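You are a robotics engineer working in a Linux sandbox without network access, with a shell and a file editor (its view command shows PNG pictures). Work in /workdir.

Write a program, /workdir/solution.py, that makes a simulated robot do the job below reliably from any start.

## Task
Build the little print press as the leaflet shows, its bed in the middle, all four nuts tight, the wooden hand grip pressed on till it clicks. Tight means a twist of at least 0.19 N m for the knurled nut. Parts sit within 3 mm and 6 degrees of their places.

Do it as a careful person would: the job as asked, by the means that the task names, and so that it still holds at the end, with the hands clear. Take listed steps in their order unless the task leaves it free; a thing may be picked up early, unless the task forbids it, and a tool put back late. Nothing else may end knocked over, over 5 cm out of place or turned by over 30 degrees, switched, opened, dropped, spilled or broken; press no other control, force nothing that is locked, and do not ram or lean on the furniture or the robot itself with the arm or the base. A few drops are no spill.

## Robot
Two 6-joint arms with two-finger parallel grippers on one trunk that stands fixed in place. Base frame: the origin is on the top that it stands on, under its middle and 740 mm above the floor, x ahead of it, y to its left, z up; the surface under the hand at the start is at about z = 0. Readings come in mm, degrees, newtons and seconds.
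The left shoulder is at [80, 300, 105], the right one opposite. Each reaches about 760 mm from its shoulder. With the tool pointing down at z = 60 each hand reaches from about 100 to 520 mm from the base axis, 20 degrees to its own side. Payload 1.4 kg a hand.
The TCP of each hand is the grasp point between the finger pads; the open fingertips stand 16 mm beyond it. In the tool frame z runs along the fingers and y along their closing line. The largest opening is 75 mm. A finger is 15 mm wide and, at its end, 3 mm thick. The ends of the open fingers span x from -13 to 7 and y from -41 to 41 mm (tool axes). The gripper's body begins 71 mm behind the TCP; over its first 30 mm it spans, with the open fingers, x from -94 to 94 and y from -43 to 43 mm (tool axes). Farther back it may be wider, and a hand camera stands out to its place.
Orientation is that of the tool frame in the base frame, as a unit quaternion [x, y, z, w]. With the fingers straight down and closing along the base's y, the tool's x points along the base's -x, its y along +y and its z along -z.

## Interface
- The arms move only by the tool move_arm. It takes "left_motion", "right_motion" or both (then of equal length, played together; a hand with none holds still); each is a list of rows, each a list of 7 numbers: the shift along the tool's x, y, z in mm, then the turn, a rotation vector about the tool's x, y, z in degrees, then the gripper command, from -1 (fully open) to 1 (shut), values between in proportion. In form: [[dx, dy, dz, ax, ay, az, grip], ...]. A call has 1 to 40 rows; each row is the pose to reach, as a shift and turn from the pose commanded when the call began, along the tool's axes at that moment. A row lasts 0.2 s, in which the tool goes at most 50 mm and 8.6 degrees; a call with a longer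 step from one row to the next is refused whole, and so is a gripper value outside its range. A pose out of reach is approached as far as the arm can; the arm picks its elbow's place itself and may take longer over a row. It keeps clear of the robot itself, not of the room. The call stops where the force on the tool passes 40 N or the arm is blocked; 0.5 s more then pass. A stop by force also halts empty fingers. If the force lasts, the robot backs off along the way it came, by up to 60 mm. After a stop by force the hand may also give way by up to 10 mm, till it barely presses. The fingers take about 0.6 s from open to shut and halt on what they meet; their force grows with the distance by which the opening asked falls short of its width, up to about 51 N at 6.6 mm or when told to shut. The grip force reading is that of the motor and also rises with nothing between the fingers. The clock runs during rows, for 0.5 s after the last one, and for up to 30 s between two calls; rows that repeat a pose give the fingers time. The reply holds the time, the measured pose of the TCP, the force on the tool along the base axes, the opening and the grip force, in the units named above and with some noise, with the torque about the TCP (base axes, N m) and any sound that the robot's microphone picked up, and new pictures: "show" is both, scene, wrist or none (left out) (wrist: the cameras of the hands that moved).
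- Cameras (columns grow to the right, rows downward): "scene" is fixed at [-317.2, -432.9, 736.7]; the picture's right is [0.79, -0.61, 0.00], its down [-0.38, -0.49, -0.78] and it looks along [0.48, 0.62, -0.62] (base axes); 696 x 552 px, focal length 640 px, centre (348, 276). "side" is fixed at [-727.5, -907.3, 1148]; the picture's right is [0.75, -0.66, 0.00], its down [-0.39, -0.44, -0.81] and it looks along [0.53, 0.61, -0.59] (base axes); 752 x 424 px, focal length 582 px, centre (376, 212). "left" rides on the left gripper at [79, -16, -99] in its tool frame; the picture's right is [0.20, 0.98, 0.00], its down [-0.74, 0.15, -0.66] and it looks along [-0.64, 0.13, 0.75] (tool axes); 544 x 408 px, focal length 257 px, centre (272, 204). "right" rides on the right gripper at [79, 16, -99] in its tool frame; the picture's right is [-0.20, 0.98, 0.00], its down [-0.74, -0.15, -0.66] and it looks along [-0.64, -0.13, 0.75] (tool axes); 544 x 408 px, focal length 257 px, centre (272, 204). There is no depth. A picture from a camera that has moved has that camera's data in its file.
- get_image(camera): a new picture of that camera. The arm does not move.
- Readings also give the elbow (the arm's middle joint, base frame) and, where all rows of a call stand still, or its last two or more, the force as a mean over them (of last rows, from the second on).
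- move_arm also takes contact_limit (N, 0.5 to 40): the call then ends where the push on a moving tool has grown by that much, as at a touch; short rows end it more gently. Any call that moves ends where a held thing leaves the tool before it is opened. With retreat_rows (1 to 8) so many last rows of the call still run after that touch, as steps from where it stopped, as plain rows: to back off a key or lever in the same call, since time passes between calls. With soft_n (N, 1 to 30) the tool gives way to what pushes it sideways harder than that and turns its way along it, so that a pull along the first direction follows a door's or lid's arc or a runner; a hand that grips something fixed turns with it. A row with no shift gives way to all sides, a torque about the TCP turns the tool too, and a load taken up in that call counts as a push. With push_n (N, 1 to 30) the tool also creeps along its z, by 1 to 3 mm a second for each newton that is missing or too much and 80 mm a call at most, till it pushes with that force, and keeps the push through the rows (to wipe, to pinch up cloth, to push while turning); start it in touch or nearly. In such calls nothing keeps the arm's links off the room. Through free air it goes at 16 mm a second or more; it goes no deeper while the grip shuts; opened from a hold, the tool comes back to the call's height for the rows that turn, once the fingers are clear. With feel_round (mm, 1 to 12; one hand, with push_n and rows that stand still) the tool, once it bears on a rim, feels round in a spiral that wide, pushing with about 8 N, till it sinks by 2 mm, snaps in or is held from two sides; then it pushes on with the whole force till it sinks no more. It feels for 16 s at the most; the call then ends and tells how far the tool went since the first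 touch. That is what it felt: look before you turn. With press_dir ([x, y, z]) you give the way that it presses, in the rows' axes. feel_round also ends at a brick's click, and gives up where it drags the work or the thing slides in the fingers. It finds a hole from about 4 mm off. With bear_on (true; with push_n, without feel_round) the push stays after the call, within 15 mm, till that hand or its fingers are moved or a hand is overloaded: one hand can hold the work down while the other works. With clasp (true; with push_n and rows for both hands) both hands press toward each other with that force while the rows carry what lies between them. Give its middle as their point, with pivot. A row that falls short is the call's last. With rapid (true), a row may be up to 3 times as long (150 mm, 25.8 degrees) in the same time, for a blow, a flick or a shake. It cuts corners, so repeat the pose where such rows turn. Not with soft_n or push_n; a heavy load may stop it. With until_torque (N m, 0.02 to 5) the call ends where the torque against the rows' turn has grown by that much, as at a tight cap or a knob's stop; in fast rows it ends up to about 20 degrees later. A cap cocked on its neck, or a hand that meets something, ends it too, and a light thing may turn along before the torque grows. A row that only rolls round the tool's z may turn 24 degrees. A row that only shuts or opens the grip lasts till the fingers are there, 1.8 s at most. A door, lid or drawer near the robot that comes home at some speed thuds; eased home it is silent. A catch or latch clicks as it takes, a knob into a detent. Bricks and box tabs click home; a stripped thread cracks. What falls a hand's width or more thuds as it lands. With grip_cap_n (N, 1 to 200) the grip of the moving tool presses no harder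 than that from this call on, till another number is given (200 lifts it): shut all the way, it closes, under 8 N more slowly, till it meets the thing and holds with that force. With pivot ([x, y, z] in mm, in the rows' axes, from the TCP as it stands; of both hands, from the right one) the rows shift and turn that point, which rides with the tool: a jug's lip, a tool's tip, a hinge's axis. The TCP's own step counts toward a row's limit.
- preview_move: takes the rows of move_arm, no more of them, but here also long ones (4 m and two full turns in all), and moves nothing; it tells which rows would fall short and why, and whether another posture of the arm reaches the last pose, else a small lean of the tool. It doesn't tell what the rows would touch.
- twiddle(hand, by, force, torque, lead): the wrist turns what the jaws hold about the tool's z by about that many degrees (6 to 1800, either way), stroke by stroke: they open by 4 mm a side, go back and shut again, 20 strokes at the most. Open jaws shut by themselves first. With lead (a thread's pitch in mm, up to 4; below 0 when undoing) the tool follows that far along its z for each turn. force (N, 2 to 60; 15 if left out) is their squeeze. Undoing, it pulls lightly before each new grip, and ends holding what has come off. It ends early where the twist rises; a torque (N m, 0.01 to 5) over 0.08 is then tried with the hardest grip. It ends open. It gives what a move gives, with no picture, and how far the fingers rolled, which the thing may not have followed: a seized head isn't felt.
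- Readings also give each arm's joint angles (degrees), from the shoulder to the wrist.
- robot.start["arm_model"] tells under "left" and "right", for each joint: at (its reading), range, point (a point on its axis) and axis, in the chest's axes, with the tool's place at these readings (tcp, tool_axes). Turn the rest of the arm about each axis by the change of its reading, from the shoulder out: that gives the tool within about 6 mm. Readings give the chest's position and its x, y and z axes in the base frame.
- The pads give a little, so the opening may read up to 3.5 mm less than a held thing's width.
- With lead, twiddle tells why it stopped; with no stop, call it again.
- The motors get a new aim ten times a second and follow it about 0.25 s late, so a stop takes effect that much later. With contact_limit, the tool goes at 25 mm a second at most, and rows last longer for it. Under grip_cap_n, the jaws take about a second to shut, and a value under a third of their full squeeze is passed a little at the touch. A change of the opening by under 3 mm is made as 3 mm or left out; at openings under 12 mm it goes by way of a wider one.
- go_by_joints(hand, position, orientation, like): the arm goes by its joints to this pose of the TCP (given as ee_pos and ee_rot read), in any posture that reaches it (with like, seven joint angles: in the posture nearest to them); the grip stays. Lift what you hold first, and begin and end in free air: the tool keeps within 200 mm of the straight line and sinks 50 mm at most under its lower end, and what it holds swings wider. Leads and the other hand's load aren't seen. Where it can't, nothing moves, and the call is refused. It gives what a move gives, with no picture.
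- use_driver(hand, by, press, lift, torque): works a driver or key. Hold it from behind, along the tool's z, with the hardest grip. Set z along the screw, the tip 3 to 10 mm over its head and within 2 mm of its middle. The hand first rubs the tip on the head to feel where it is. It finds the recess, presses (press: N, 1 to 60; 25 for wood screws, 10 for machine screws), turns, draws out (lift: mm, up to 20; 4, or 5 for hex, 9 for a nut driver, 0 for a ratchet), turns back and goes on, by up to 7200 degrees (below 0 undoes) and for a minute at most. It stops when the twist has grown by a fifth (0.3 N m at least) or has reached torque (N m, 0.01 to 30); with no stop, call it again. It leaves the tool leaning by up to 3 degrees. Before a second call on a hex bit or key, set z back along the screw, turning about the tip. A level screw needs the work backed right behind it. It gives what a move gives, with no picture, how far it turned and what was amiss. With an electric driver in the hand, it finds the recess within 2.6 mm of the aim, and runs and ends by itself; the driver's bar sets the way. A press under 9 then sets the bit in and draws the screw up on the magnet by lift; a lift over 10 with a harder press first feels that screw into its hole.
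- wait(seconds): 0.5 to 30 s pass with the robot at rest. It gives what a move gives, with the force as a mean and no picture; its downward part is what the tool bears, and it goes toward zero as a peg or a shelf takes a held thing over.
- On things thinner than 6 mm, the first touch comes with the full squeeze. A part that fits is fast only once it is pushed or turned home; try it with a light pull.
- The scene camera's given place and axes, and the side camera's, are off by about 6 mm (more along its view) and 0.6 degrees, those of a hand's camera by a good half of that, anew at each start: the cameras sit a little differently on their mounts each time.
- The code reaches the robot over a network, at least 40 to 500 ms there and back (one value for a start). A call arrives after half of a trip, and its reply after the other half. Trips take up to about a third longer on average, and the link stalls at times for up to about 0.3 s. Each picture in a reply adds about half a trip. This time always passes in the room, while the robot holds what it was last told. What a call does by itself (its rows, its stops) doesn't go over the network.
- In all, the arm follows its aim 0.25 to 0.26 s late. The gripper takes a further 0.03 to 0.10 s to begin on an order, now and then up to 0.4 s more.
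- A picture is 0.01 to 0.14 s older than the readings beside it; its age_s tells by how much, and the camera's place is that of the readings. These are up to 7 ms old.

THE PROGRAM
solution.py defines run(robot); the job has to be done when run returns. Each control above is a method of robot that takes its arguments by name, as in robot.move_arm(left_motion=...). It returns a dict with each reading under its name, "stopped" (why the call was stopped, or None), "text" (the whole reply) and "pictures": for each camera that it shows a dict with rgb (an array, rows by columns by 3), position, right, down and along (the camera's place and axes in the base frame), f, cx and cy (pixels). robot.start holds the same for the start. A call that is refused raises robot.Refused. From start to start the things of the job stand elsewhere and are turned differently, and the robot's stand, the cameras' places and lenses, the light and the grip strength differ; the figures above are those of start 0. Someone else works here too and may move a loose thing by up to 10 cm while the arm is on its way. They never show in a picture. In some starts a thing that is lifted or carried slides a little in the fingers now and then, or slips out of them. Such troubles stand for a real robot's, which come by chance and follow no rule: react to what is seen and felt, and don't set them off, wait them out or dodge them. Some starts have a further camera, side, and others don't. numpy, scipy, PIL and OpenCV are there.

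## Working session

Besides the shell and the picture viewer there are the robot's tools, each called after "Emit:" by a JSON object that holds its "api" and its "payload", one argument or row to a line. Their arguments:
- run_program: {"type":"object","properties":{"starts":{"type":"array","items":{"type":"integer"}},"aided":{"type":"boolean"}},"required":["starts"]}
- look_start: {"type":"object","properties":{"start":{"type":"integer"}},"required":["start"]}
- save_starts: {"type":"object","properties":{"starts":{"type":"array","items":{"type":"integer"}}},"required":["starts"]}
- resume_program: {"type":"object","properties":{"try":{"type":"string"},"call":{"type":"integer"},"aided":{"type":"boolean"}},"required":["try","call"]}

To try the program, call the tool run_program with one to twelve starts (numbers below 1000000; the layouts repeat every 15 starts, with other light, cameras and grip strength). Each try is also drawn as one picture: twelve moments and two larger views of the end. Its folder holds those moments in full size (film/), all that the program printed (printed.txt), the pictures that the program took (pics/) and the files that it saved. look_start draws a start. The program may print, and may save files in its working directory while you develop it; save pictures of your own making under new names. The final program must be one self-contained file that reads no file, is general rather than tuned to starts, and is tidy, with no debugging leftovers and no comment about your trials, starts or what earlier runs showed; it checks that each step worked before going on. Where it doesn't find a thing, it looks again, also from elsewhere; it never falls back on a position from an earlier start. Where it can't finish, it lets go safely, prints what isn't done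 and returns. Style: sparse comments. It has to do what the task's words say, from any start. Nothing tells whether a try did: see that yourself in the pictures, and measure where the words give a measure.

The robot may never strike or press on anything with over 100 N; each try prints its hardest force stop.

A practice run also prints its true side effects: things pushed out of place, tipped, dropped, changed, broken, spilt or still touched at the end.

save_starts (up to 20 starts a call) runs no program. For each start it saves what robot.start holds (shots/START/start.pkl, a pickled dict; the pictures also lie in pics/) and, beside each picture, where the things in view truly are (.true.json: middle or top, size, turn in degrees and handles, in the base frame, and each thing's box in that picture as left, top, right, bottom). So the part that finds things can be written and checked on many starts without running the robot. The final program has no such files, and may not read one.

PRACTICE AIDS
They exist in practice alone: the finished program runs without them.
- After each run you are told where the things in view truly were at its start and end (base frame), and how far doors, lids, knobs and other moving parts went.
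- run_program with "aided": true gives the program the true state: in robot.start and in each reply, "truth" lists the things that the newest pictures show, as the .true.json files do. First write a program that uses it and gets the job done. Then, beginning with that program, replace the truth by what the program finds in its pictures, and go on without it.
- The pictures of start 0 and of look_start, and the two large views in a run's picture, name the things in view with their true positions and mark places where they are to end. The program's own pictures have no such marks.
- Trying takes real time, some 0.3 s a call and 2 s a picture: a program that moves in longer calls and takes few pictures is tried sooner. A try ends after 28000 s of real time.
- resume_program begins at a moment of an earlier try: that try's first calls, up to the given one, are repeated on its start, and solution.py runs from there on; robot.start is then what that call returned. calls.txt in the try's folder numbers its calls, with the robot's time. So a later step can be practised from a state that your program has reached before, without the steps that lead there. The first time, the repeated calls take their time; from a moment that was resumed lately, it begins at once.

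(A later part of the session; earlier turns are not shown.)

Emit:
{"api": "run_program", "payload": {
  "starts": [120,121,122,123,124,125,126,127,128,132,133,134]
}}

```text
start 120: the program ran to its end; ended at 2078 s after 1313 calls; force stops 0; side effects: none; picture: runs/039_start120/film.png
truly, at the start (base frame, mm): press base middle [228.0, 177.0, 55.0], turned -38.0 degrees; short bearing block middle [472.0, 516.0, 11.0], turned -27.0 degrees; short bearing block middle [438.0, 357.0, 11.0], turned 109.0 degrees; tall bearing block middle [223.0, 540.0, 19.0], turned 27.0 degrees; tall bearing block middle [268.0, 354.0, 19.0], turned 97.0 degrees; yoke middle [313.0, 669.0, 10.0], turned -159.0 degrees; yoke middle [255.0, 443.0, 10.0], turned -19.0 degrees; plain steel roller middle [225.0, -15.0, 22.0], turned 90.0 degrees; brass drive roller middle [285.0, -25.0, 22.0], turned 90.0 degrees; white guide roller middle [358.0, 1.0, 11.0], turned 54.0 degrees; white guide roller middle [390.0, -15.0, 21.0], turned 90.0 degrees; press bed middle [370.0, 510.0, 17.0], turned 0.0 degrees; lino block middle [106.0, 473.0, 4.0], turned -6.0 degrees; knurled nut middle [600.0, -161.0, 8.0], turned -23.0 degrees; knurled nut middle [143.0, -82.0, 8.0], turned 162.0 degrees; knurled nut middle [461.0, -111.0, 8.0], turned -164.0 degrees
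truly, at the end (base frame, mm): press base middle [228.0, 177.0, 55.0], turned -38.0 degrees; short bearing block middle [187.0, 208.0, 25.0], turned -37.0 degrees; short bearing block middle [270.0, 145.0, 25.0], turned -37.0 degrees; tall bearing block middle [187.0, 210.0, 55.0], turned 142.0 degrees; tall bearing block middle [270.0, 145.0, 55.0], turned -37.0 degrees; yoke middle [187.0, 208.0, 85.0], turned -38.0 degrees; yoke middle [270.0, 145.0, 85.0], turned 142.0 degrees; plain steel roller middle [229.0, 177.0, 31.0], turned 55.0 degrees; brass drive roller middle [236.0, 172.0, 70.0], turned 159.0 degrees; white guide roller middle [267.0, 228.0, 38.0], turned -18.0 degrees; white guide roller middle [188.0, 125.0, 38.0], turned -30.0 degrees; press bed middle [228.0, 177.0, 48.0], turned 142.0 degrees; lino block middle [228.0, 177.0, 53.0], turned 142.0 degrees; knurled nut middle [204.0, 231.0, 102.0], turned -30.0 degrees; knurled nut middle [286.0, 168.0, 102.0], turned 30.0 degrees; knurled nut middle [170.0, 187.0, 102.0], turned 157.0 degrees
Trouble: the short bearing block has slipped.
Trouble: the short bearing block has slipped.
Trouble: the short bearing block is not on the press.
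Trouble: the bed has slipped.
Trouble: the yoke has slipped.
The press is built.

start 121: the program ran to its end; ended at 2133 s after 1160 calls; force stops 0; side effects: none; picture: runs/039_start121/film.png
truly, at the start (base frame, mm): press base middle [199.0, -79.0, 55.0], turned -83.0 degrees; short bearing block middle [357.0, -84.0, 11.0], turned 68.0 degrees; short bearing block middle [280.0, 62.0, 11.0], turned -63.0 degrees; tall bearing block middle [-32.0, 271.0, 19.0], turned -145.0 degrees; tall bearing block middle [390.0, 223.0, 19.0], turned -30.0 degrees; yoke middle [161.0, 64.0, 10.0], turned -41.0 degrees; yoke middle [241.0, 437.0, 10.0], turned -58.0 degrees; plain steel roller middle [175.0, -265.0, 22.0], turned 90.0 degrees; brass drive roller middle [235.0, -275.0, 22.0], turned 90.0 degrees; white guide roller middle [274.0, -252.0, 11.0], turned -171.0 degrees; white guide roller middle [315.0, -249.0, 11.0], turned 167.0 degrees; press bed middle [315.0, 268.0, 17.0], turned -3.0 degrees; lino block middle [342.0, 134.0, 4.0], turned 63.0 degrees; knurled nut middle [367.0, -532.0, 8.0], turned -56.0 degrees; knurled nut middle [36.0, -423.0, 8.0], turned -10.0 degrees; knurled nut middle [433.0, -429.0, 8.0], turned -107.0 degrees
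truly, at the end (base frame, mm): press base middle [199.0, -79.0, 55.0], turned -83.0 degrees; short bearing block middle [193.0, -27.0, 25.0], turned 96.0 degrees; short bearing block middle [205.0, -131.0, 25.0], turned -83.0 degrees; tall bearing block middle [204.0, -131.0, 55.0], turned 96.0 degrees; tall bearing block middle [193.0, -27.0, 55.0], turned -84.0 degrees; yoke middle [204.0, -132.0, 85.0], turned -84.0 degrees; yoke middle [193.0, -27.0, 85.0], turned -84.0 degrees; plain steel roller middle [199.0, -79.0, 31.0], turned 103.0 degrees; brass drive roller middle [199.0, -88.0, 70.0], turned 18.0 degrees; white guide roller middle [133.0, -86.0, 38.0], turned 7.0 degrees; white guide roller middle [263.0, -71.0, 38.0], turned 7.0 degrees; press bed middle [199.0, -79.0, 48.0], turned -83.0 degrees; lino block middle [199.0, -78.0, 53.0], turned 97.0 degrees; knurled nut middle [220.0, -24.0, 102.0], turned 10.0 degrees; knurled nut middle [177.0, -134.0, 102.0], turned -105.0 degrees; knurled nut middle [232.0, -128.0, 102.0], turned -103.0 degrees
The press is built.

start 122: the program ran to its end; ended at 1770 s after 1045 calls; force stops 0; side effects: none; picture: runs/039_start122/film.png
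truly, at the start (base frame, mm): press base middle [348.0, 7.0, 55.0], turned -84.0 degrees; short bearing block middle [142.0, 121.0, 11.0], turned -83.0 degrees; short bearing block middle [321.0, -106.0, 11.0], turned 81.0 degrees; tall bearing block middle [248.0, 306.0, 19.0], turned -124.0 degrees; tall bearing block middle [315.0, 122.0, 19.0], turned -95.0 degrees; yoke middle [219.0, 409.0, 10.0], turned 36.0 degrees; yoke middle [515.0, 278.0, 10.0], turned 132.0 degrees; plain steel roller middle [225.0, -215.0, 22.0], turned 90.0 degrees; brass drive roller middle [285.0, -225.0, 22.0], turned 90.0 degrees; white guide roller middle [325.0, -235.0, 11.0], turned 163.0 degrees; white guide roller middle [360.0, -217.0, 11.0], turned 8.0 degrees; press bed middle [370.0, 310.0, 17.0], turned 0.0 degrees; lino block middle [174.0, 189.0, 4.0], turned 144.0 degrees; knurled nut middle [422.0, -299.0, 8.0], turned -39.0 degrees; knurled nut middle [310.0, -467.0, 8.0], turned -163.0 degrees; knurled nut middle [414.0, -490.0, 8.0], turned 64.0 degrees
truly, at the end (base frame, mm): press base middle [348.0, 7.0, 55.0], turned -84.0 degrees; short bearing block middle [354.0, -45.0, 25.0], turned -84.0 degrees; short bearing block middle [342.0, 60.0, 25.0], turned 96.0 degrees; tall bearing block middle [354.0, -45.0, 55.0], turned -84.0 degrees; tall bearing block middle [343.0, 59.0, 55.0], turned -84.0 degrees; yoke middle [354.0, -45.0, 85.0], turned -84.0 degrees; yoke middle [343.0, 60.0, 85.0], turned 96.0 degrees; plain steel roller middle [347.0, 7.0, 31.0], turned -176.0 degrees; brass drive roller middle [349.0, -2.0, 70.0], turned 132.0 degrees; white guide roller middle [413.0, 15.0, 38.0], turned -174.0 degrees; white guide roller middle [283.0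, 1.0, 38.0], turned 6.0 degrees; press bed middle [349.0, 8.0, 48.0], turned -84.0 degrees; lino block middle [349.0, 7.0, 53.0], turned 96.0 degrees; knurled nut middle [326.0, -47.0, 102.0], turned -141.0 degrees; knurled nut middle [314.0, 56.0, 102.0], turned -112.0 degrees; knurled nut middle [381.0, -41.0, 102.0], turned 66.0 degrees
Trouble: the nut is not where it was.
The press is built.

start 123: the program did not end by itself; ended at 1526 s after 992 calls; force stops 0; side effects: none; picture: runs/039_start123/film.png
truly, at the start (base frame, mm): press base middle [330.0, 34.0, 55.0], turned -3.0 degrees; short bearing block middle [178.0, 31.0, 11.0], turned -22.0 degrees; short bearing block middle [465.0, 311.0, 11.0], turned -144.0 degrees; tall bearing block middle [272.0, 474.0, 19.0], turned 133.0 degrees; tall bearing block middle [455.0, 40.0, 19.0], turned -180.0 degrees; yoke middle [172.0, 271.0, 10.0], turned 127.0 degrees; plain steel roller middle [225.0, -215.0, 22.0], turned 90.0 degrees; brass drive roller middle [285.0, -225.0, 22.0], turned 90.0 degrees; white guide roller middle [361.0, -203.0, 11.0], turned 42.0 degrees; white guide roller middle [390.0, -215.0, 21.0], turned 90.0 degrees; press bed middle [370.0, 310.0, 17.0], turned 0.0 degrees; lino block middle [143.0, 128.0, 4.0], turned 167.0 degrees; knurled nut middle [443.0, -386.0, 8.0], turned 100.0 degrees; knurled nut middle [387.0, -328.0, 8.0], turned -69.0 degrees; knurled nut middle [168.0, -147.0, 8.0], turned 129.0 degrees; knurled nut middle [168.0, -43.0, 8.0], turned -147.0 degrees
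truly, at the end (base frame, mm): press base middle [330.0, 34.0, 55.0], turned -3.0 degrees; short bearing block middle [279.0, 37.0, 25.0], turned -3.0 degrees; short bearing block middle [382.0, 31.0, 25.0], turned 177.0 degrees; tall bearing block middle [278.0, 37.0, 55.0], turned -3.0 degrees; tall bearing block middle [382.0, 31.0, 55.0], turned 177.0 degrees; yoke middle [382.0, 32.0, 85.0], turned -4.0 degrees; yoke middle [278.0, 37.0, 85.0], turned -3.0 degrees; plain steel roller middle [331.0, 34.0, 31.0], turned -61.0 degrees; brass drive roller middle [321.0, 34.0, 70.0], turned -59.0 degrees; white guide roller middle [334.0, 100.0, 38.0], turned 106.0 degrees; white guide roller middle [327.0, -31.0, 38.0], turned 107.0 degrees; press bed middle [330.0, 33.0, 48.0], turned -3.0 degrees; lino block middle [330.0, 32.0, 53.0], turned 177.0 degrees; knurled nut middle [277.0, 9.0, 102.0], turned 77.0 degrees; knurled nut middle [280.0, 65.0, 102.0], turned -42.0 degrees; knurled nut middle [383.0, 60.0, 102.0], turned 99.0 degrees
Trouble: the nut has slipped.
Trouble: the nut is not on the press.
Trouble: the nut is not on the press.
Trouble: the nut is not on the press.

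start 124: the program ran to its end; ended at 2203 s after 1160 calls; force stops 0; side effects: none; picture: runs/039_start124/film.png
truly, at the start (base frame, mm): press base middle [300.0, 113.0, 55.0], turned -89.0 degrees; short bearing block middle [166.0, 216.0, 11.0], turned 22.0 degrees; short bearing block middle [406.0, 293.0, 11.0], turned 176.0 degrees; tall bearing block middle [82.0, 515.0, 19.0], turned 112.0 degrees; tall bearing block middle [205.0, 463.0, 19.0], turned 173.0 degrees; yoke middle [186.0, 361.0, 10.0], turned 66.0 degrees; yoke middle [445.0, 436.0, 10.0], turned -173.0 degrees; plain steel roller middle [225.0, -65.0, 22.0], turned 90.0 degrees; brass drive roller middle [285.0, -75.0, 22.0], turned 90.0 degrees; white guide roller middle [326.0, -79.0, 11.0], turned -50.0 degrees; white guide roller middle [366.0, -59.0, 11.0], turned 4.0 degrees; press bed middle [376.0, 458.0, 17.0], turned 1.0 degrees; lino block middle [243.0, 261.0, 4.0], turned 99.0 degrees; knurled nut middle [157.0, 81.0, 8.0], turned -75.0 degrees; knurled nut middle [500.0, -274.0, 8.0], turned -81.0 degrees; knurled nut middle [72.0, -50.0, 8.0], turned 65.0 degrees
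truly, at the end (base frame, mm): press base middle [300.0, 113.0, 55.0], turned -89.0 degrees; short bearing block middle [300.0, 165.0, 25.0], turned 90.0 degrees; short bearing block middle [302.0, 61.0, 25.0], turned 91.0 degrees; tall bearing block middle [301.0, 60.0, 55.0], turned 90.0 degrees; tall bearing block middle [299.0, 165.0, 55.0], turned 90.0 degrees; yoke middle [300.0, 165.0, 85.0], turned 90.0 degrees; yoke middle [302.0, 60.0, 85.0], turned 90.0 degrees; plain steel roller middle [301.0, 113.0, 31.0], turned -179.0 degrees; brass drive roller middle [300.0, 104.0, 70.0], turned -180.0 degrees; white guide roller middle [365.0, 114.0, 38.0], turned 1.0 degrees; white guide roller middle [235.0, 113.0, 38.0], turned -179.0 degrees; press bed middle [301.0, 113.0, 48.0], turned -89.0 degrees; lino block middle [302.0, 113.0, 53.0], turned 91.0 degrees; knurled nut middle [272.0, 164.0, 102.0], turned -154.0 degrees; knurled nut middle [329.0, 61.0, 102.0], turned -80.0 degrees; knurled nut middle [328.0, 165.0, 102.0], turned 101.0 degrees
Trouble: the steel roller is not where it was.
The press is built.

start 125: the program ran to its end; ended at 2293 s after 1271 calls; force stops 0; side effects: none; picture: runs/039_start125/film.png
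truly, at the start (base frame, mm): press base middle [295.0, 100.0, 55.0], turned -90.0 degrees; short bearing block middle [385.0, -18.0, 11.0], turned 68.0 degrees; short bearing block middle [95.0, 426.0, 11.0], turned -103.0 degrees; tall bearing block middle [228.0, 282.0, 19.0], turned -84.0 degrees; tall bearing block middle [239.0, 397.0, 19.0], turned 98.0 degrees; yoke middle [275.0, 235.0, 10.0], turned -96.0 degrees; yoke middle [166.0, 526.0, 10.0], turned 59.0 degrees; plain steel roller middle [225.0, -115.0, 22.0], turned 90.0 degrees; brass drive roller middle [285.0, -125.0, 22.0], turned 90.0 degrees; white guide roller middle [323.0, -110.0, 11.0], turned 96.0 degrees; white guide roller middle [363.0, -112.0, 11.0], turned -175.0 degrees; press bed middle [370.0, 410.0, 17.0], turned 0.0 degrees; lino block middle [359.0, 262.0, 4.0], turned 176.0 degrees; knurled nut middle [321.0, -261.0, 8.0], turned 162.0 degrees; knurled nut middle [474.0, -99.0, 8.0], turned -21.0 degrees; knurled nut middle [179.0, -348.0, 8.0], turned -96.0 degrees
truly, at the end (base frame, mm): press base middle [295.0, 100.0, 55.0], turned -90.0 degrees; short bearing block middle [295.0, 47.0, 25.0], turned 90.0 degrees; short bearing block middle [295.0, 153.0, 25.0], turned 90.0 degrees; tall bearing block middle [295.0, 48.0, 55.0], turned -90.0 degrees; tall bearing block middle [295.0, 152.0, 55.0], turned 90.0 degrees; yoke middle [294.0, 48.0, 85.0], turned -90.0 degrees; yoke middle [295.0, 152.0, 85.0], turned -90.0 degrees; plain steel roller middle [296.0, 101.0, 31.0], turned 180.0 degrees; brass drive roller middle [295.0, 92.0, 70.0], turned 161.0 degrees; white guide roller middle [231.0, 101.0, 38.0], turned 180.0 degrees; white guide roller middle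 [360.0, 100.0, 38.0], turned 0.0 degrees; press bed middle [297.0, 100.0, 48.0], turned -90.0 degrees; lino block middle [297.0, 101.0, 53.0], turned 90.0 degrees; knurled nut middle [267.0, 48.0, 102.0], turned -63.0 degrees; knurled nut middle [267.0, 152.0, 102.0], turned 56.0 degrees; knurled nut middle [323.0, 152.0, 102.0], turned 79.0 degrees
Trouble: the short bearing block has slipped.
Trouble: the short bearing block has slipped.
Trouble: the arm's own body is in the way to the short bearing block.
Trouble: the short bearing block has slipped.
Trouble: the short bearing block is not where it was.
The press is built.

start 126: the program ran to its end; ended at 2216 s after 1234 calls; force stops 0; side effects: none; picture: runs/039_start126/film.png
truly, at the start (base frame, mm): press base middle [201.0, 27.0, 55.0], turned -111.0 degrees; short bearing block middle [141.0, -127.0, 11.0], turned 76.0 degrees; short bearing block middle [233.0, 372.0, 11.0], turned -22.0 degrees; tall bearing block middle [154.0, 366.0, 19.0], turned 142.0 degrees; tall bearing block middle [249.0, 224.0, 19.0], turned -63.0 degrees; yoke middle [381.0, 139.0, 10.0], turned -120.0 degrees; yoke middle [79.0, 445.0, 10.0], turned -119.0 degrees; plain steel roller middle [225.0, -215.0, 22.0], turned 90.0 degrees; brass drive roller middle [285.0, -225.0, 22.0], turned 90.0 degrees; white guide roller middle [340.0, -215.0, 21.0], turned 90.0 degrees; white guide roller middle [374.0, -235.0, 11.0], turned 169.0 degrees; press bed middle [365.0, 305.0, 17.0], turned 0.0 degrees; lino block middle [385.0, -75.0, 4.0], turned 3.0 degrees; knurled nut middle [442.0, -84.0, 8.0], turned 164.0 degrees; knurled nut middle [383.0, -440.0, 8.0], turned -120.0 degrees; knurled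 nut middle [308.0, -330.0, 8.0], turned 79.0 degrees
truly, at the end (base frame, mm): press base middle [201.0, 27.0, 55.0], turned -111.0 degrees; short bearing block middle [220.0, 76.0, 25.0], turned 69.0 degrees; short bearing block middle [182.0, -22.0, 25.0], turned -111.0 degrees; tall bearing block middle [181.0, -21.0, 55.0], turned -112.0 degrees; tall bearing block middle [220.0, 75.0, 55.0], turned -112.0 degrees; yoke middle [220.0, 75.0, 85.0], turned -112.0 degrees; yoke middle [182.0, -22.0, 85.0], turned 68.0 degrees; plain steel roller middle [201.0, 27.0, 31.0], turned 75.0 degrees; brass drive roller middle [197.0, 19.0, 70.0], turned 156.0 degrees; white guide roller middle [140.0, 51.0, 38.0], turned -21.0 degrees; white guide roller middle [261.0, 4.0, 38.0], turned 159.0 degrees; press bed middle [201.0, 28.0, 48.0], turned -111.0 degrees; lino block middle [201.0, 28.0, 53.0], turned 69.0 degrees; knurled nut middle [193.0, 86.0, 102.0], turned -157.0 degrees; knurled nut middle [246.0, 65.0, 102.0], turned -100.0 degrees; knurled nut middle [156.0, -11.0, 102.0], turned 98.0 degrees
The press is built.

start 127: the program ran to its end; ended at 1631 s after 1067 calls; force stops 0; side effects: none; picture: runs/039_start127/film.png
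truly, at the start (base frame, mm): press base middle [218.0, -70.0, 55.0], turned -88.0 degrees; short bearing block middle [267.0, 74.0, 11.0], turned 130.0 degrees; short bearing block middle [94.0, 89.0, 11.0], turned -80.0 degrees; tall bearing block middle [485.0, 192.0, 19.0], turned 31.0 degrees; tall bearing block middle [186.0, 137.0, 19.0], turned 152.0 degrees; yoke middle [223.0, 235.0, 10.0], turned 142.0 degrees; yoke middle [221.0, 350.0, 10.0], turned 39.0 degrees; plain steel roller middle [225.0, -315.0, 22.0], turned 90.0 degrees; brass drive roller middle [285.0, -325.0, 22.0], turned 90.0 degrees; white guide roller middle [325.0, -299.0, 11.0], turned -91.0 degrees; white guide roller middle [371.0, -328.0, 11.0], turned 145.0 degrees; press bed middle [370.0, 210.0, 17.0], turned 0.0 degrees; lino block middle [377.0, -2.0, 4.0], turned -100.0 degrees; knurled nut middle [481.0, -364.0, 8.0], turned 103.0 degrees; knurled nut middle [548.0, -423.0, 8.0], turned 43.0 degrees; knurled nut middle [440.0, -429.0, 8.0], turned 21.0 degrees
truly, at the end (base frame, mm): press base middle [218.0, -70.0, 55.0], turned -88.0 degrees; short bearing block middle [217.0, -18.0, 25.0], turned 92.0 degrees; short bearing block middle [220.0, -122.0, 25.0], turned -88.0 degrees; tall bearing block middle [217.0, -17.0, 55.0], turned 92.0 degrees; tall bearing block middle [220.0, -122.0, 55.0], turned 92.0 degrees; yoke middle [216.0, -17.0, 85.0], turned 92.0 degrees; yoke middle [220.0, -122.0, 85.0], turned 92.0 degrees; plain steel roller middle [219.0, -70.0, 31.0], turned 59.0 degrees; brass drive roller middle [218.0, -61.0, 70.0], turned 1.0 degrees; white guide roller middle [283.0, -67.0, 38.0], turned -104.0 degrees; white guide roller middle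 [153.0, -71.0, 38.0], turned -101.0 degrees; press bed middle [218.0, -69.0, 48.0], turned 92.0 degrees; lino block middle [218.0, -69.0, 53.0], turned -88.0 degrees; knurled nut middle [192.0, -123.0, 102.0], turned -171.0 degrees; knurled nut middle [244.0, -17.0, 102.0], turned 84.0 degrees; knurled nut middle [188.0, -19.0, 102.0], turned -20.0 degrees
Trouble: no way to take the white guide roller to its place.
Trouble: the yoke is not where it was.
The press is built.

start 128: the program ran to its end; ended at 1861 s after 1109 calls; force stops 0; side effects: none; picture: runs/039_start128/film.png
truly, at the start (base frame, mm): press base middle [288.0, -18.0, 55.0], turned -91.0 degrees; short bearing block middle [389.0, 142.0, 11.0], turned -110.0 degrees; short bearing block middle [432.0, -27.0, 11.0], turned 158.0 degrees; tall bearing block middle [266.0, 195.0, 19.0], turned -134.0 degrees; yoke middle [231.0, 284.0, 10.0], turned 68.0 degrees; yoke middle [380.0, 446.0, 10.0], turned -98.0 degrees; plain steel roller middle [225.0, -215.0, 22.0], turned 90.0 degrees; brass drive roller middle [285.0, -225.0, 22.0], turned 90.0 degrees; white guide roller middle [360.0, -200.0, 11.0], turned 10.0 degrees; white guide roller middle [390.0, -215.0, 21.0], turned 90.0 degrees; press bed middle [370.0, 310.0, 17.0], turned 0.0 degrees; lino block middle [247.0, 91.0, 4.0], turned -87.0 degrees; knurled nut middle [412.0, -102.0, 8.0], turned 157.0 degrees; knurled nut middle [444.0, -275.0, 8.0], turned 138.0 degrees; knurled nut middle [148.0, -348.0, 8.0], turned -171.0 degrees; knurled nut middle [318.0, -355.0, 8.0], turned 97.0 degrees
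truly, at the end (base frame, mm): press base middle [288.0, -18.0, 55.0], turned -91.0 degrees; short bearing block middle [289.0, 34.0, 25.0], turned -91.0 degrees; short bearing block middle [287.0, -71.0, 25.0], turned 89.0 degrees; tall bearing block middle [289.0, 34.0, 55.0], turned -91.0 degrees; tall bearing block middle [286.0, -71.0, 55.0], turned -91.0 degrees; yoke middle [288.0, -70.0, 85.0], turned -92.0 degrees; yoke middle [289.0, 33.0, 85.0], turned -91.0 degrees; plain steel roller middle [288.0, -18.0, 31.0], turned -130.0 degrees; brass drive roller middle [287.0, -27.0, 70.0], turned 175.0 degrees; white guide roller middle [353.0, -19.0, 38.0], turned -1.0 degrees; press bed middle [289.0, -18.0, 48.0], turned 88.0 degrees; lino block middle [290.0, -19.0, 53.0], turned -92.0 degrees; knurled nut middle [315.0, -71.0, 102.0], turned 131.0 degrees; knurled nut middle [259.0, -70.0, 102.0], turned -162.0 degrees; knurled nut middle [317.0, 33.0, 102.0], turned 43.0 degrees; knurled nut middle [261.0, 34.0, 102.0], turned 92.0 degrees
Trouble: the yoke is not where it was.
The press is built.

start 132: the program ran to its end; ended at 1772 s after 1119 calls; force stops 0; side effects: none; picture: runs/039_start132/film.png
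truly, at the start (base frame, mm): press base middle [238.0, -9.0, 55.0], turned 124.0 degrees; short bearing block middle [236.0, 141.0, 11.0], turned 110.0 degrees; short bearing block middle [125.0, 158.0, 11.0], turned 16.0 degrees; tall bearing block middle [313.0, 218.0, 19.0], turned 179.0 degrees; tall bearing block middle [262.0, 369.0, 19.0], turned 161.0 degrees; yoke middle [151.0, 314.0, 10.0], turned 172.0 degrees; yoke middle [373.0, 449.0, 10.0], turned 104.0 degrees; plain steel roller middle [225.0, -215.0, 22.0], turned 90.0 degrees; brass drive roller middle [285.0, -225.0, 22.0], turned 90.0 degrees; white guide roller middle [353.0, -230.0, 11.0], turned 95.0 degrees; white guide roller middle [390.0, -215.0, 21.0], turned 90.0 degrees; press bed middle [369.0, 303.0, 17.0], turned 1.0 degrees; lino block middle [503.0, 319.0, 4.0], turned -167.0 degrees; knurled nut middle [456.0, -375.0, 8.0], turned 145.0 degrees; knurled nut middle [307.0, -347.0, 8.0], turned 32.0 degrees; knurled nut middle [152.0, -347.0, 8.0], turned -71.0 degrees
truly, at the end (base frame, mm): press base middle [238.0, -9.0, 55.0], turned 124.0 degrees; short bearing block middle [267.0, -53.0, 25.0], turned 124.0 degrees; short bearing block middle [210.0, 34.0, 25.0], turned -56.0 degrees; tall bearing block middle [209.0, 34.0, 55.0], turned -56.0 degrees; tall bearing block middle [267.0, -53.0, 55.0], turned -56.0 degrees; yoke middle [267.0, -53.0, 85.0], turned 124.0 degrees; yoke middle [209.0, 34.0, 85.0], turned -57.0 degrees; plain steel roller middle [238.0, -9.0, 31.0], turned -57.0 degrees; brass drive roller middle [243.0, -17.0, 70.0], turned -58.0 degrees; white guide roller middle [291.0, 27.0, 38.0], turned 34.0 degrees; press bed middle [237.0, -10.0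, 48.0], turned -56.0 degrees; lino block middle [237.0, -10.0, 53.0], turned 124.0 degrees; knurled nut middle [186.0, 18.0, 102.0], turned -124.0 degrees; knurled nut middle [244.0, -68.0, 102.0], turned -58.0 degrees; knurled nut middle [290.0, -37.0, 102.0], turned 136.0 degrees; knurled nut middle [232.0, 50.0, 102.0], turned -168.0 degrees
Trouble: the yoke is not where it was.
The press is built.

start 133: the program ran to its end; ended at 2809 s after 1406 calls; force stops 0; side effects: none; picture: runs/039_start133/film.png
truly, at the start (base frame, mm): press base middle [339.0, 238.0, 55.0], turned -178.0 degrees; short bearing block middle [191.0, 533.0, 11.0], turned -95.0 degrees; short bearing block middle [170.0, 465.0, 11.0], turned -129.0 degrees; tall bearing block middle [288.0, 667.0, 19.0], turned 152.0 degrees; tall bearing block middle [251.0, 433.0, 19.0], turned 145.0 degrees; yoke middle [536.0, 490.0, 10.0], turned -136.0 degrees; yoke middle [291.0, 526.0, 10.0], turned 151.0 degrees; plain steel roller middle [225.0, -15.0, 22.0], turned 90.0 degrees; brass drive roller middle [285.0, -25.0, 22.0], turned 90.0 degrees; white guide roller middle [340.0, -15.0, 21.0], turned 90.0 degrees; white guide roller middle [404.0, 5.0, 11.0], turned -100.0 degrees; press bed middle [370.0, 516.0, 17.0], turned -3.0 degrees; lino block middle [155.0, 245.0, 4.0], turned -3.0 degrees; knurled nut middle [522.0, -204.0, 8.0], turned -59.0 degrees; knurled nut middle [315.0, -155.0, 8.0], turned 3.0 degrees; knurled nut middle [385.0, -134.0, 8.0], turned -58.0 degrees
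truly, at the end (base frame, mm): press base middle [339.0, 238.0, 55.0], turned -178.0 degrees; short bearing block middle [391.0, 239.0, 25.0], turned -179.0 degrees; short bearing block middle [286.0, 236.0, 25.0], turned 2.0 degrees; tall bearing block middle [390.0, 240.0, 55.0], turned 2.0 degrees; tall bearing block middle [286.0, 236.0, 55.0], turned 2.0 degrees; yoke middle [390.0, 240.0, 85.0], turned -179.0 degrees; yoke middle [286.0, 236.0, 85.0], turned 2.0 degrees; plain steel roller middle [339.0, 237.0, 31.0], turned -158.0 degrees; brass drive roller middle [330.0, 238.0, 70.0], turned 91.0 degrees; white guide roller middle [336.0, 303.0, 38.0], turned 19.0 degrees; white guide roller middle [341.0, 173.0, 38.0], turned 86.0 degrees; press bed middle [338.0, 237.0, 48.0], turned -178.0 degrees; lino block middle [338.0, 237.0, 53.0], turned -178.0 degrees; knurled nut middle [287.0, 208.0, 102.0], turned 32.0 degrees; knurled nut middle [391.0, 212.0, 102.0], turned 31.0 degrees; knurled nut middle [286.0, 264.0, 102.0], turned -29.0 degrees
Trouble: the tall bearing block has slipped.
Trouble: the tall bearing block has slipped.
Trouble: the tall bearing block has slipped.
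The press is built.

start 134: the program ran to its end; ended at 2188 s after 1153 calls; force stops 0; side effects: none; picture: runs/039_start134/film.png
truly, at the start (base frame, mm): press base middle [358.0, -203.0, 55.0], turned 171.0 degrees; short bearing block middle [180.0, -258.0, 11.0], turned 77.0 degrees; short bearing block middle [133.0, 3.0, 11.0], turned -4.0 degrees; tall bearing block middle [263.0, 78.0, 19.0], turned 36.0 degrees; tall bearing block middle [66.0, 94.0, 19.0], turned -50.0 degrees; yoke middle [420.0, -47.0, 10.0], turned 0.0 degrees; yoke middle [204.0, 11.0, 10.0], turned -173.0 degrees; plain steel roller middle [225.0, -415.0, 22.0], turned 90.0 degrees; brass drive roller middle [285.0, -425.0, 22.0], turned 90.0 degrees; white guide roller middle [323.0, -400.0, 11.0], turned -69.0 degrees; white guide roller middle [366.0, -435.0, 11.0], turned -25.0 degrees; press bed middle [371.0, 116.0, 17.0], turned 6.0 degrees; lino block middle [111.0, -178.0, 4.0], turned 48.0 degrees; knurled nut middle [369.0, -550.0, 8.0], turned 107.0 degrees; knurled nut middle [81.0, -599.0, 8.0], turned 105.0 degrees; knurled nut middle [313.0, -665.0, 8.0], turned -143.0 degrees
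truly, at the end (base frame, mm): press base middle [358.0, -203.0, 55.0], turned 171.0 degrees; short bearing block middle [409.0, -212.0, 25.0], turned 171.0 degrees; short bearing block middle [306.0, -196.0, 25.0], turned -9.0 degrees; tall bearing block middle [306.0, -194.0, 55.0], turned -9.0 degrees; tall bearing block middle [409.0, -212.0, 55.0], turned -10.0 degrees; yoke middle [409.0, -211.0, 85.0], turned -10.0 degrees; yoke middle [306.0, -195.0, 85.0], turned 171.0 degrees; plain steel roller middle [358.0, -204.0, 31.0], turned -137.0 degrees; brass drive roller middle [349.0, -201.0, 70.0], turned -29.0 degrees; white guide roller middle [347.0, -268.0, 38.0], turned 81.0 degrees; white guide roller middle [367.0, -139.0, 38.0], turned -99.0 degrees; press bed middle [358.0, -202.0, 48.0], turned -9.0 degrees; lino block middle [358.0, -201.0, 53.0], turned -9.0 degrees; knurled nut middle [302.0, -223.0, 102.0], turned -147.0 degrees; knurled nut middle [413.0, -184.0, 102.0], turned -97.0 degrees; knurled nut middle [311.0, -167.0, 102.0], turned -6.0 degrees
Trouble: no way to take the white guide roller to its place.
The press is built.
```

```bash
cd /workdir; ls runs/039_start123; cat runs/039_start123/printed.txt; tail -5 runs/039_start123/calls.txt; echo; grep -n "TROUBLE\|SOUND\|PLAN nut" runs/039_start123/out.txt | cut -c1-200 | tail -22; tail -30 runs/039_start123/out.txt | cut -c1-200
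```

```text
calls.txt
film
film.png
out.txt
pics
printed.txt
solution.py
states
views
Trouble: the nut has slipped.
Trouble: the nut is not on the press.
Trouble: the nut is not on the press.
Trouble: the nut is not on the press.
988 1514.1 s get_image
989 1523.0 s preview_move
990 1525.2 s move_arm
991 1526.2 s wait
992 1526.3 s get_image

557:[526 750] PLAN nut left cost 0.05 from [163.32 -43.28   0.01] to [278.64  63.57  94.9 ] grip [-1.39  0.   23.89] 8.00 True 0 0
565:[540 768] SOUND ['heard: thud']
568:[540 768] TROUBLE the nut has slipped
603:[549 781] PLAN nut left cost 0.11 from [ 161.85 -148.19    0.  ] to [381.5   57.22  94.18] grip [-2.59  0.   24.4 ] 15.00 True 0 0
612:[555 797] PLAN nut left cost 0.11 from [ 163.53 -147.12    0.02] to [381.59  57.07  94.08] grip [-2.59  0.   24.4 ] 15.00 True 0 0
720:[647 947] PLAN nut right cost 0.11 from [ 436.19 -392.69    0.01] to [275.34   7.57  94.71] grip [-2.59  0.   24.4 ] 15.00 True 0 0
729:[653 955] PLAN nut right cost 0.11 from [ 380.35 -333.86    0.01] to [275.36   7.57  94.73] grip [-2.59  0.   24.4 ] 15.00 True 0 0
738:[657 958] PLAN nut right cost 0.11 from [ 430.08 -394.28   -0.  ] to [275.37   7.56  94.74] grip [-2.59  0.   24.4 ] 15.00 True 0 0
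828:[772 1128] PLAN nut right cost 0.24 from [ 375.76 -335.12   -0.  ] to [279.02  62.8   94.52] grip [-2.59  0.   24.4 ] 15.00 True 0 0
916:[883 1298] PLAN nut right cost 4.62 from [244.83  84.42  -0.  ] to [190.  60.   0.] grip [ 5.    0.   22.36] -30.00 False 0 2
953:[890 1344] PLAN nut left cost 1.59 from [245.38  85.47   0.01] to [379.57   0.45  93.9 ] grip [-6.43  0.   24.08] 40.00 True 0 0
1030:[960 1457] TROUBLE the nut is not on the press
1039:[970 1475] TROUBLE the nut is not on the press
1048:[982 1501] TROUBLE the nut is not on the press
1128:[988 1514] PLAN nut left cost 0.40 from [276.6   15.23 105.46] to [379.03   0.38  92.12] grip [-3.75  0.   24.64] 22.00 True 0 0
[988 1514]    anew* nut q 0.73 c 0.75 s 0.74 [273.4   6.1 106.3] yaw 0.0 far 254
[988 1514]    anew* nut q 0.96 c 0.86 s 0.66 [273.9   7.1 101. ] yaw 0.0 far 256
[988 1514]    learn nut d [-2.87 -8.4  -5.07] [0. 0. 0.] strain 2.3
[988 1514] found nut [276.6   15.23 105.46] 0.02  [ 0.01 -0.04  1.  ]
[988 1514]    anew nut q 0.00 c 0.00 s 0.00 [278.2  -3.   14. ] yaw 80.0 far 313
[988 1514]    anew nut q 0.00 c 0.00 s 0.00 [278.8   2.9  14. ] yaw -100.0 far 308
[988 1514]    anew nut q 0.00 c 0.00 s 0.00 [279.    0.8  14. ] yaw 0.0 far 310
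[988 1514]    anew nut q 0.00 c 0.00 s 0.00 [276.8  -7.5  14. ] yaw 0.0 far 316
[988 1514]    anew nut q 0.00 c 0.00 s 0.00 [276.4  -8.7  14. ] yaw -30.0 far 317
[988 1514] PLAN nut left cost 0.40 from [276.6   15.23 105.46] to [379.03   0.38  92.12] grip [-3.75  0.   24.64] 22.00 True 0 0
[992 1526] view 158 left tcp [271.63  50.82 188.79] gap 75.00 q [-46.   3.  -3.  70. -12.  29.]
[992 1526]    anew* nut q 0.65 c 0.57 s 1.00 [308.2  68.9  87.4] yaw 85.2 far 192
[992 1526]    anew nut q 0.00 c 0.00 s 0.00 [336.2  30.2  14. ] yaw 100.0 far 279
[992 1526]    anew nut q 0.00 c 0.00 s 0.00 [334.1  32.3  14. ] yaw -90.0 far 278
[992 1526]    anew* nut q 0.58 c 0.51 s 1.00 [308.3  72.6  87.7] yaw -94.7 far 190
[992 1526]    anew nut q 0.00 c 0.00 s 0.00 [333.6  29.7  14. ] yaw 70.0 far 279
[992 1526]    anew nut q 0.00 c 0.00 s 0.00 [339.5  29.6  14. ] yaw 0.0 far 281
[992 1526]    anew* nut q 0.66 c 0.46 s 1.00 [305.4  70.9  93.3] yaw 87.1 far 185
[992 1526]    anew* nut q 0.71 c 0.64 s 0.62 [327.1  53.2  47. ] yaw -100.0 far 239
[992 1526]    anew nut q 0.68 c 0.77 s 0.68 [263.5  29.3  16.1] yaw 173.4 far 262
[992 1526]    anew* nut q 0.90 c 0.80 s 0.85 [260.9  55.8  62.8] yaw 175.8 far 209
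[992 1526]    anew* nut q 0.87 c 0.77 s 0.85 [260.8  54.7  62.5] yaw 175.8 far 209
[992 1526]    anew* nut q 0.63 c 0.54 s 0.54 [260.6  45.4  43.5] yaw -3.8 far 230
[992 1526]    anew nut q 0.60 c 0.70 s 0.50 [263.   25.1  15. ] yaw 2.1 far 265
[992 1526]    anew* nut q 0.68 c 0.62 s 0.52 [262.6  34.2  29.1] yaw -4.2 far 248
[992 1526]    learn nut d [ 0.21 -2.03  5.91] [-0. -0. -0.] strain 2.1
[992 1526] found nut [261.27  53.36  58.1 ] 175.71 tumbled [-0.11  0.15  0.98]
[992 1526]    anew* nut q 0.84 c 0.30 s 1.00 [379.4  25.3  90. ] yaw 133.8 far 244
[992 1526]    anew* nut q 0.77 c 0.32 s 1.00 [371.1  34.4  97.5] yaw -48.0 far 230
[992 1526]    anew* nut q 0.79 c 0.27 s 0.87 [381.7  21.5  89.3] yaw 102.7 far 248
```

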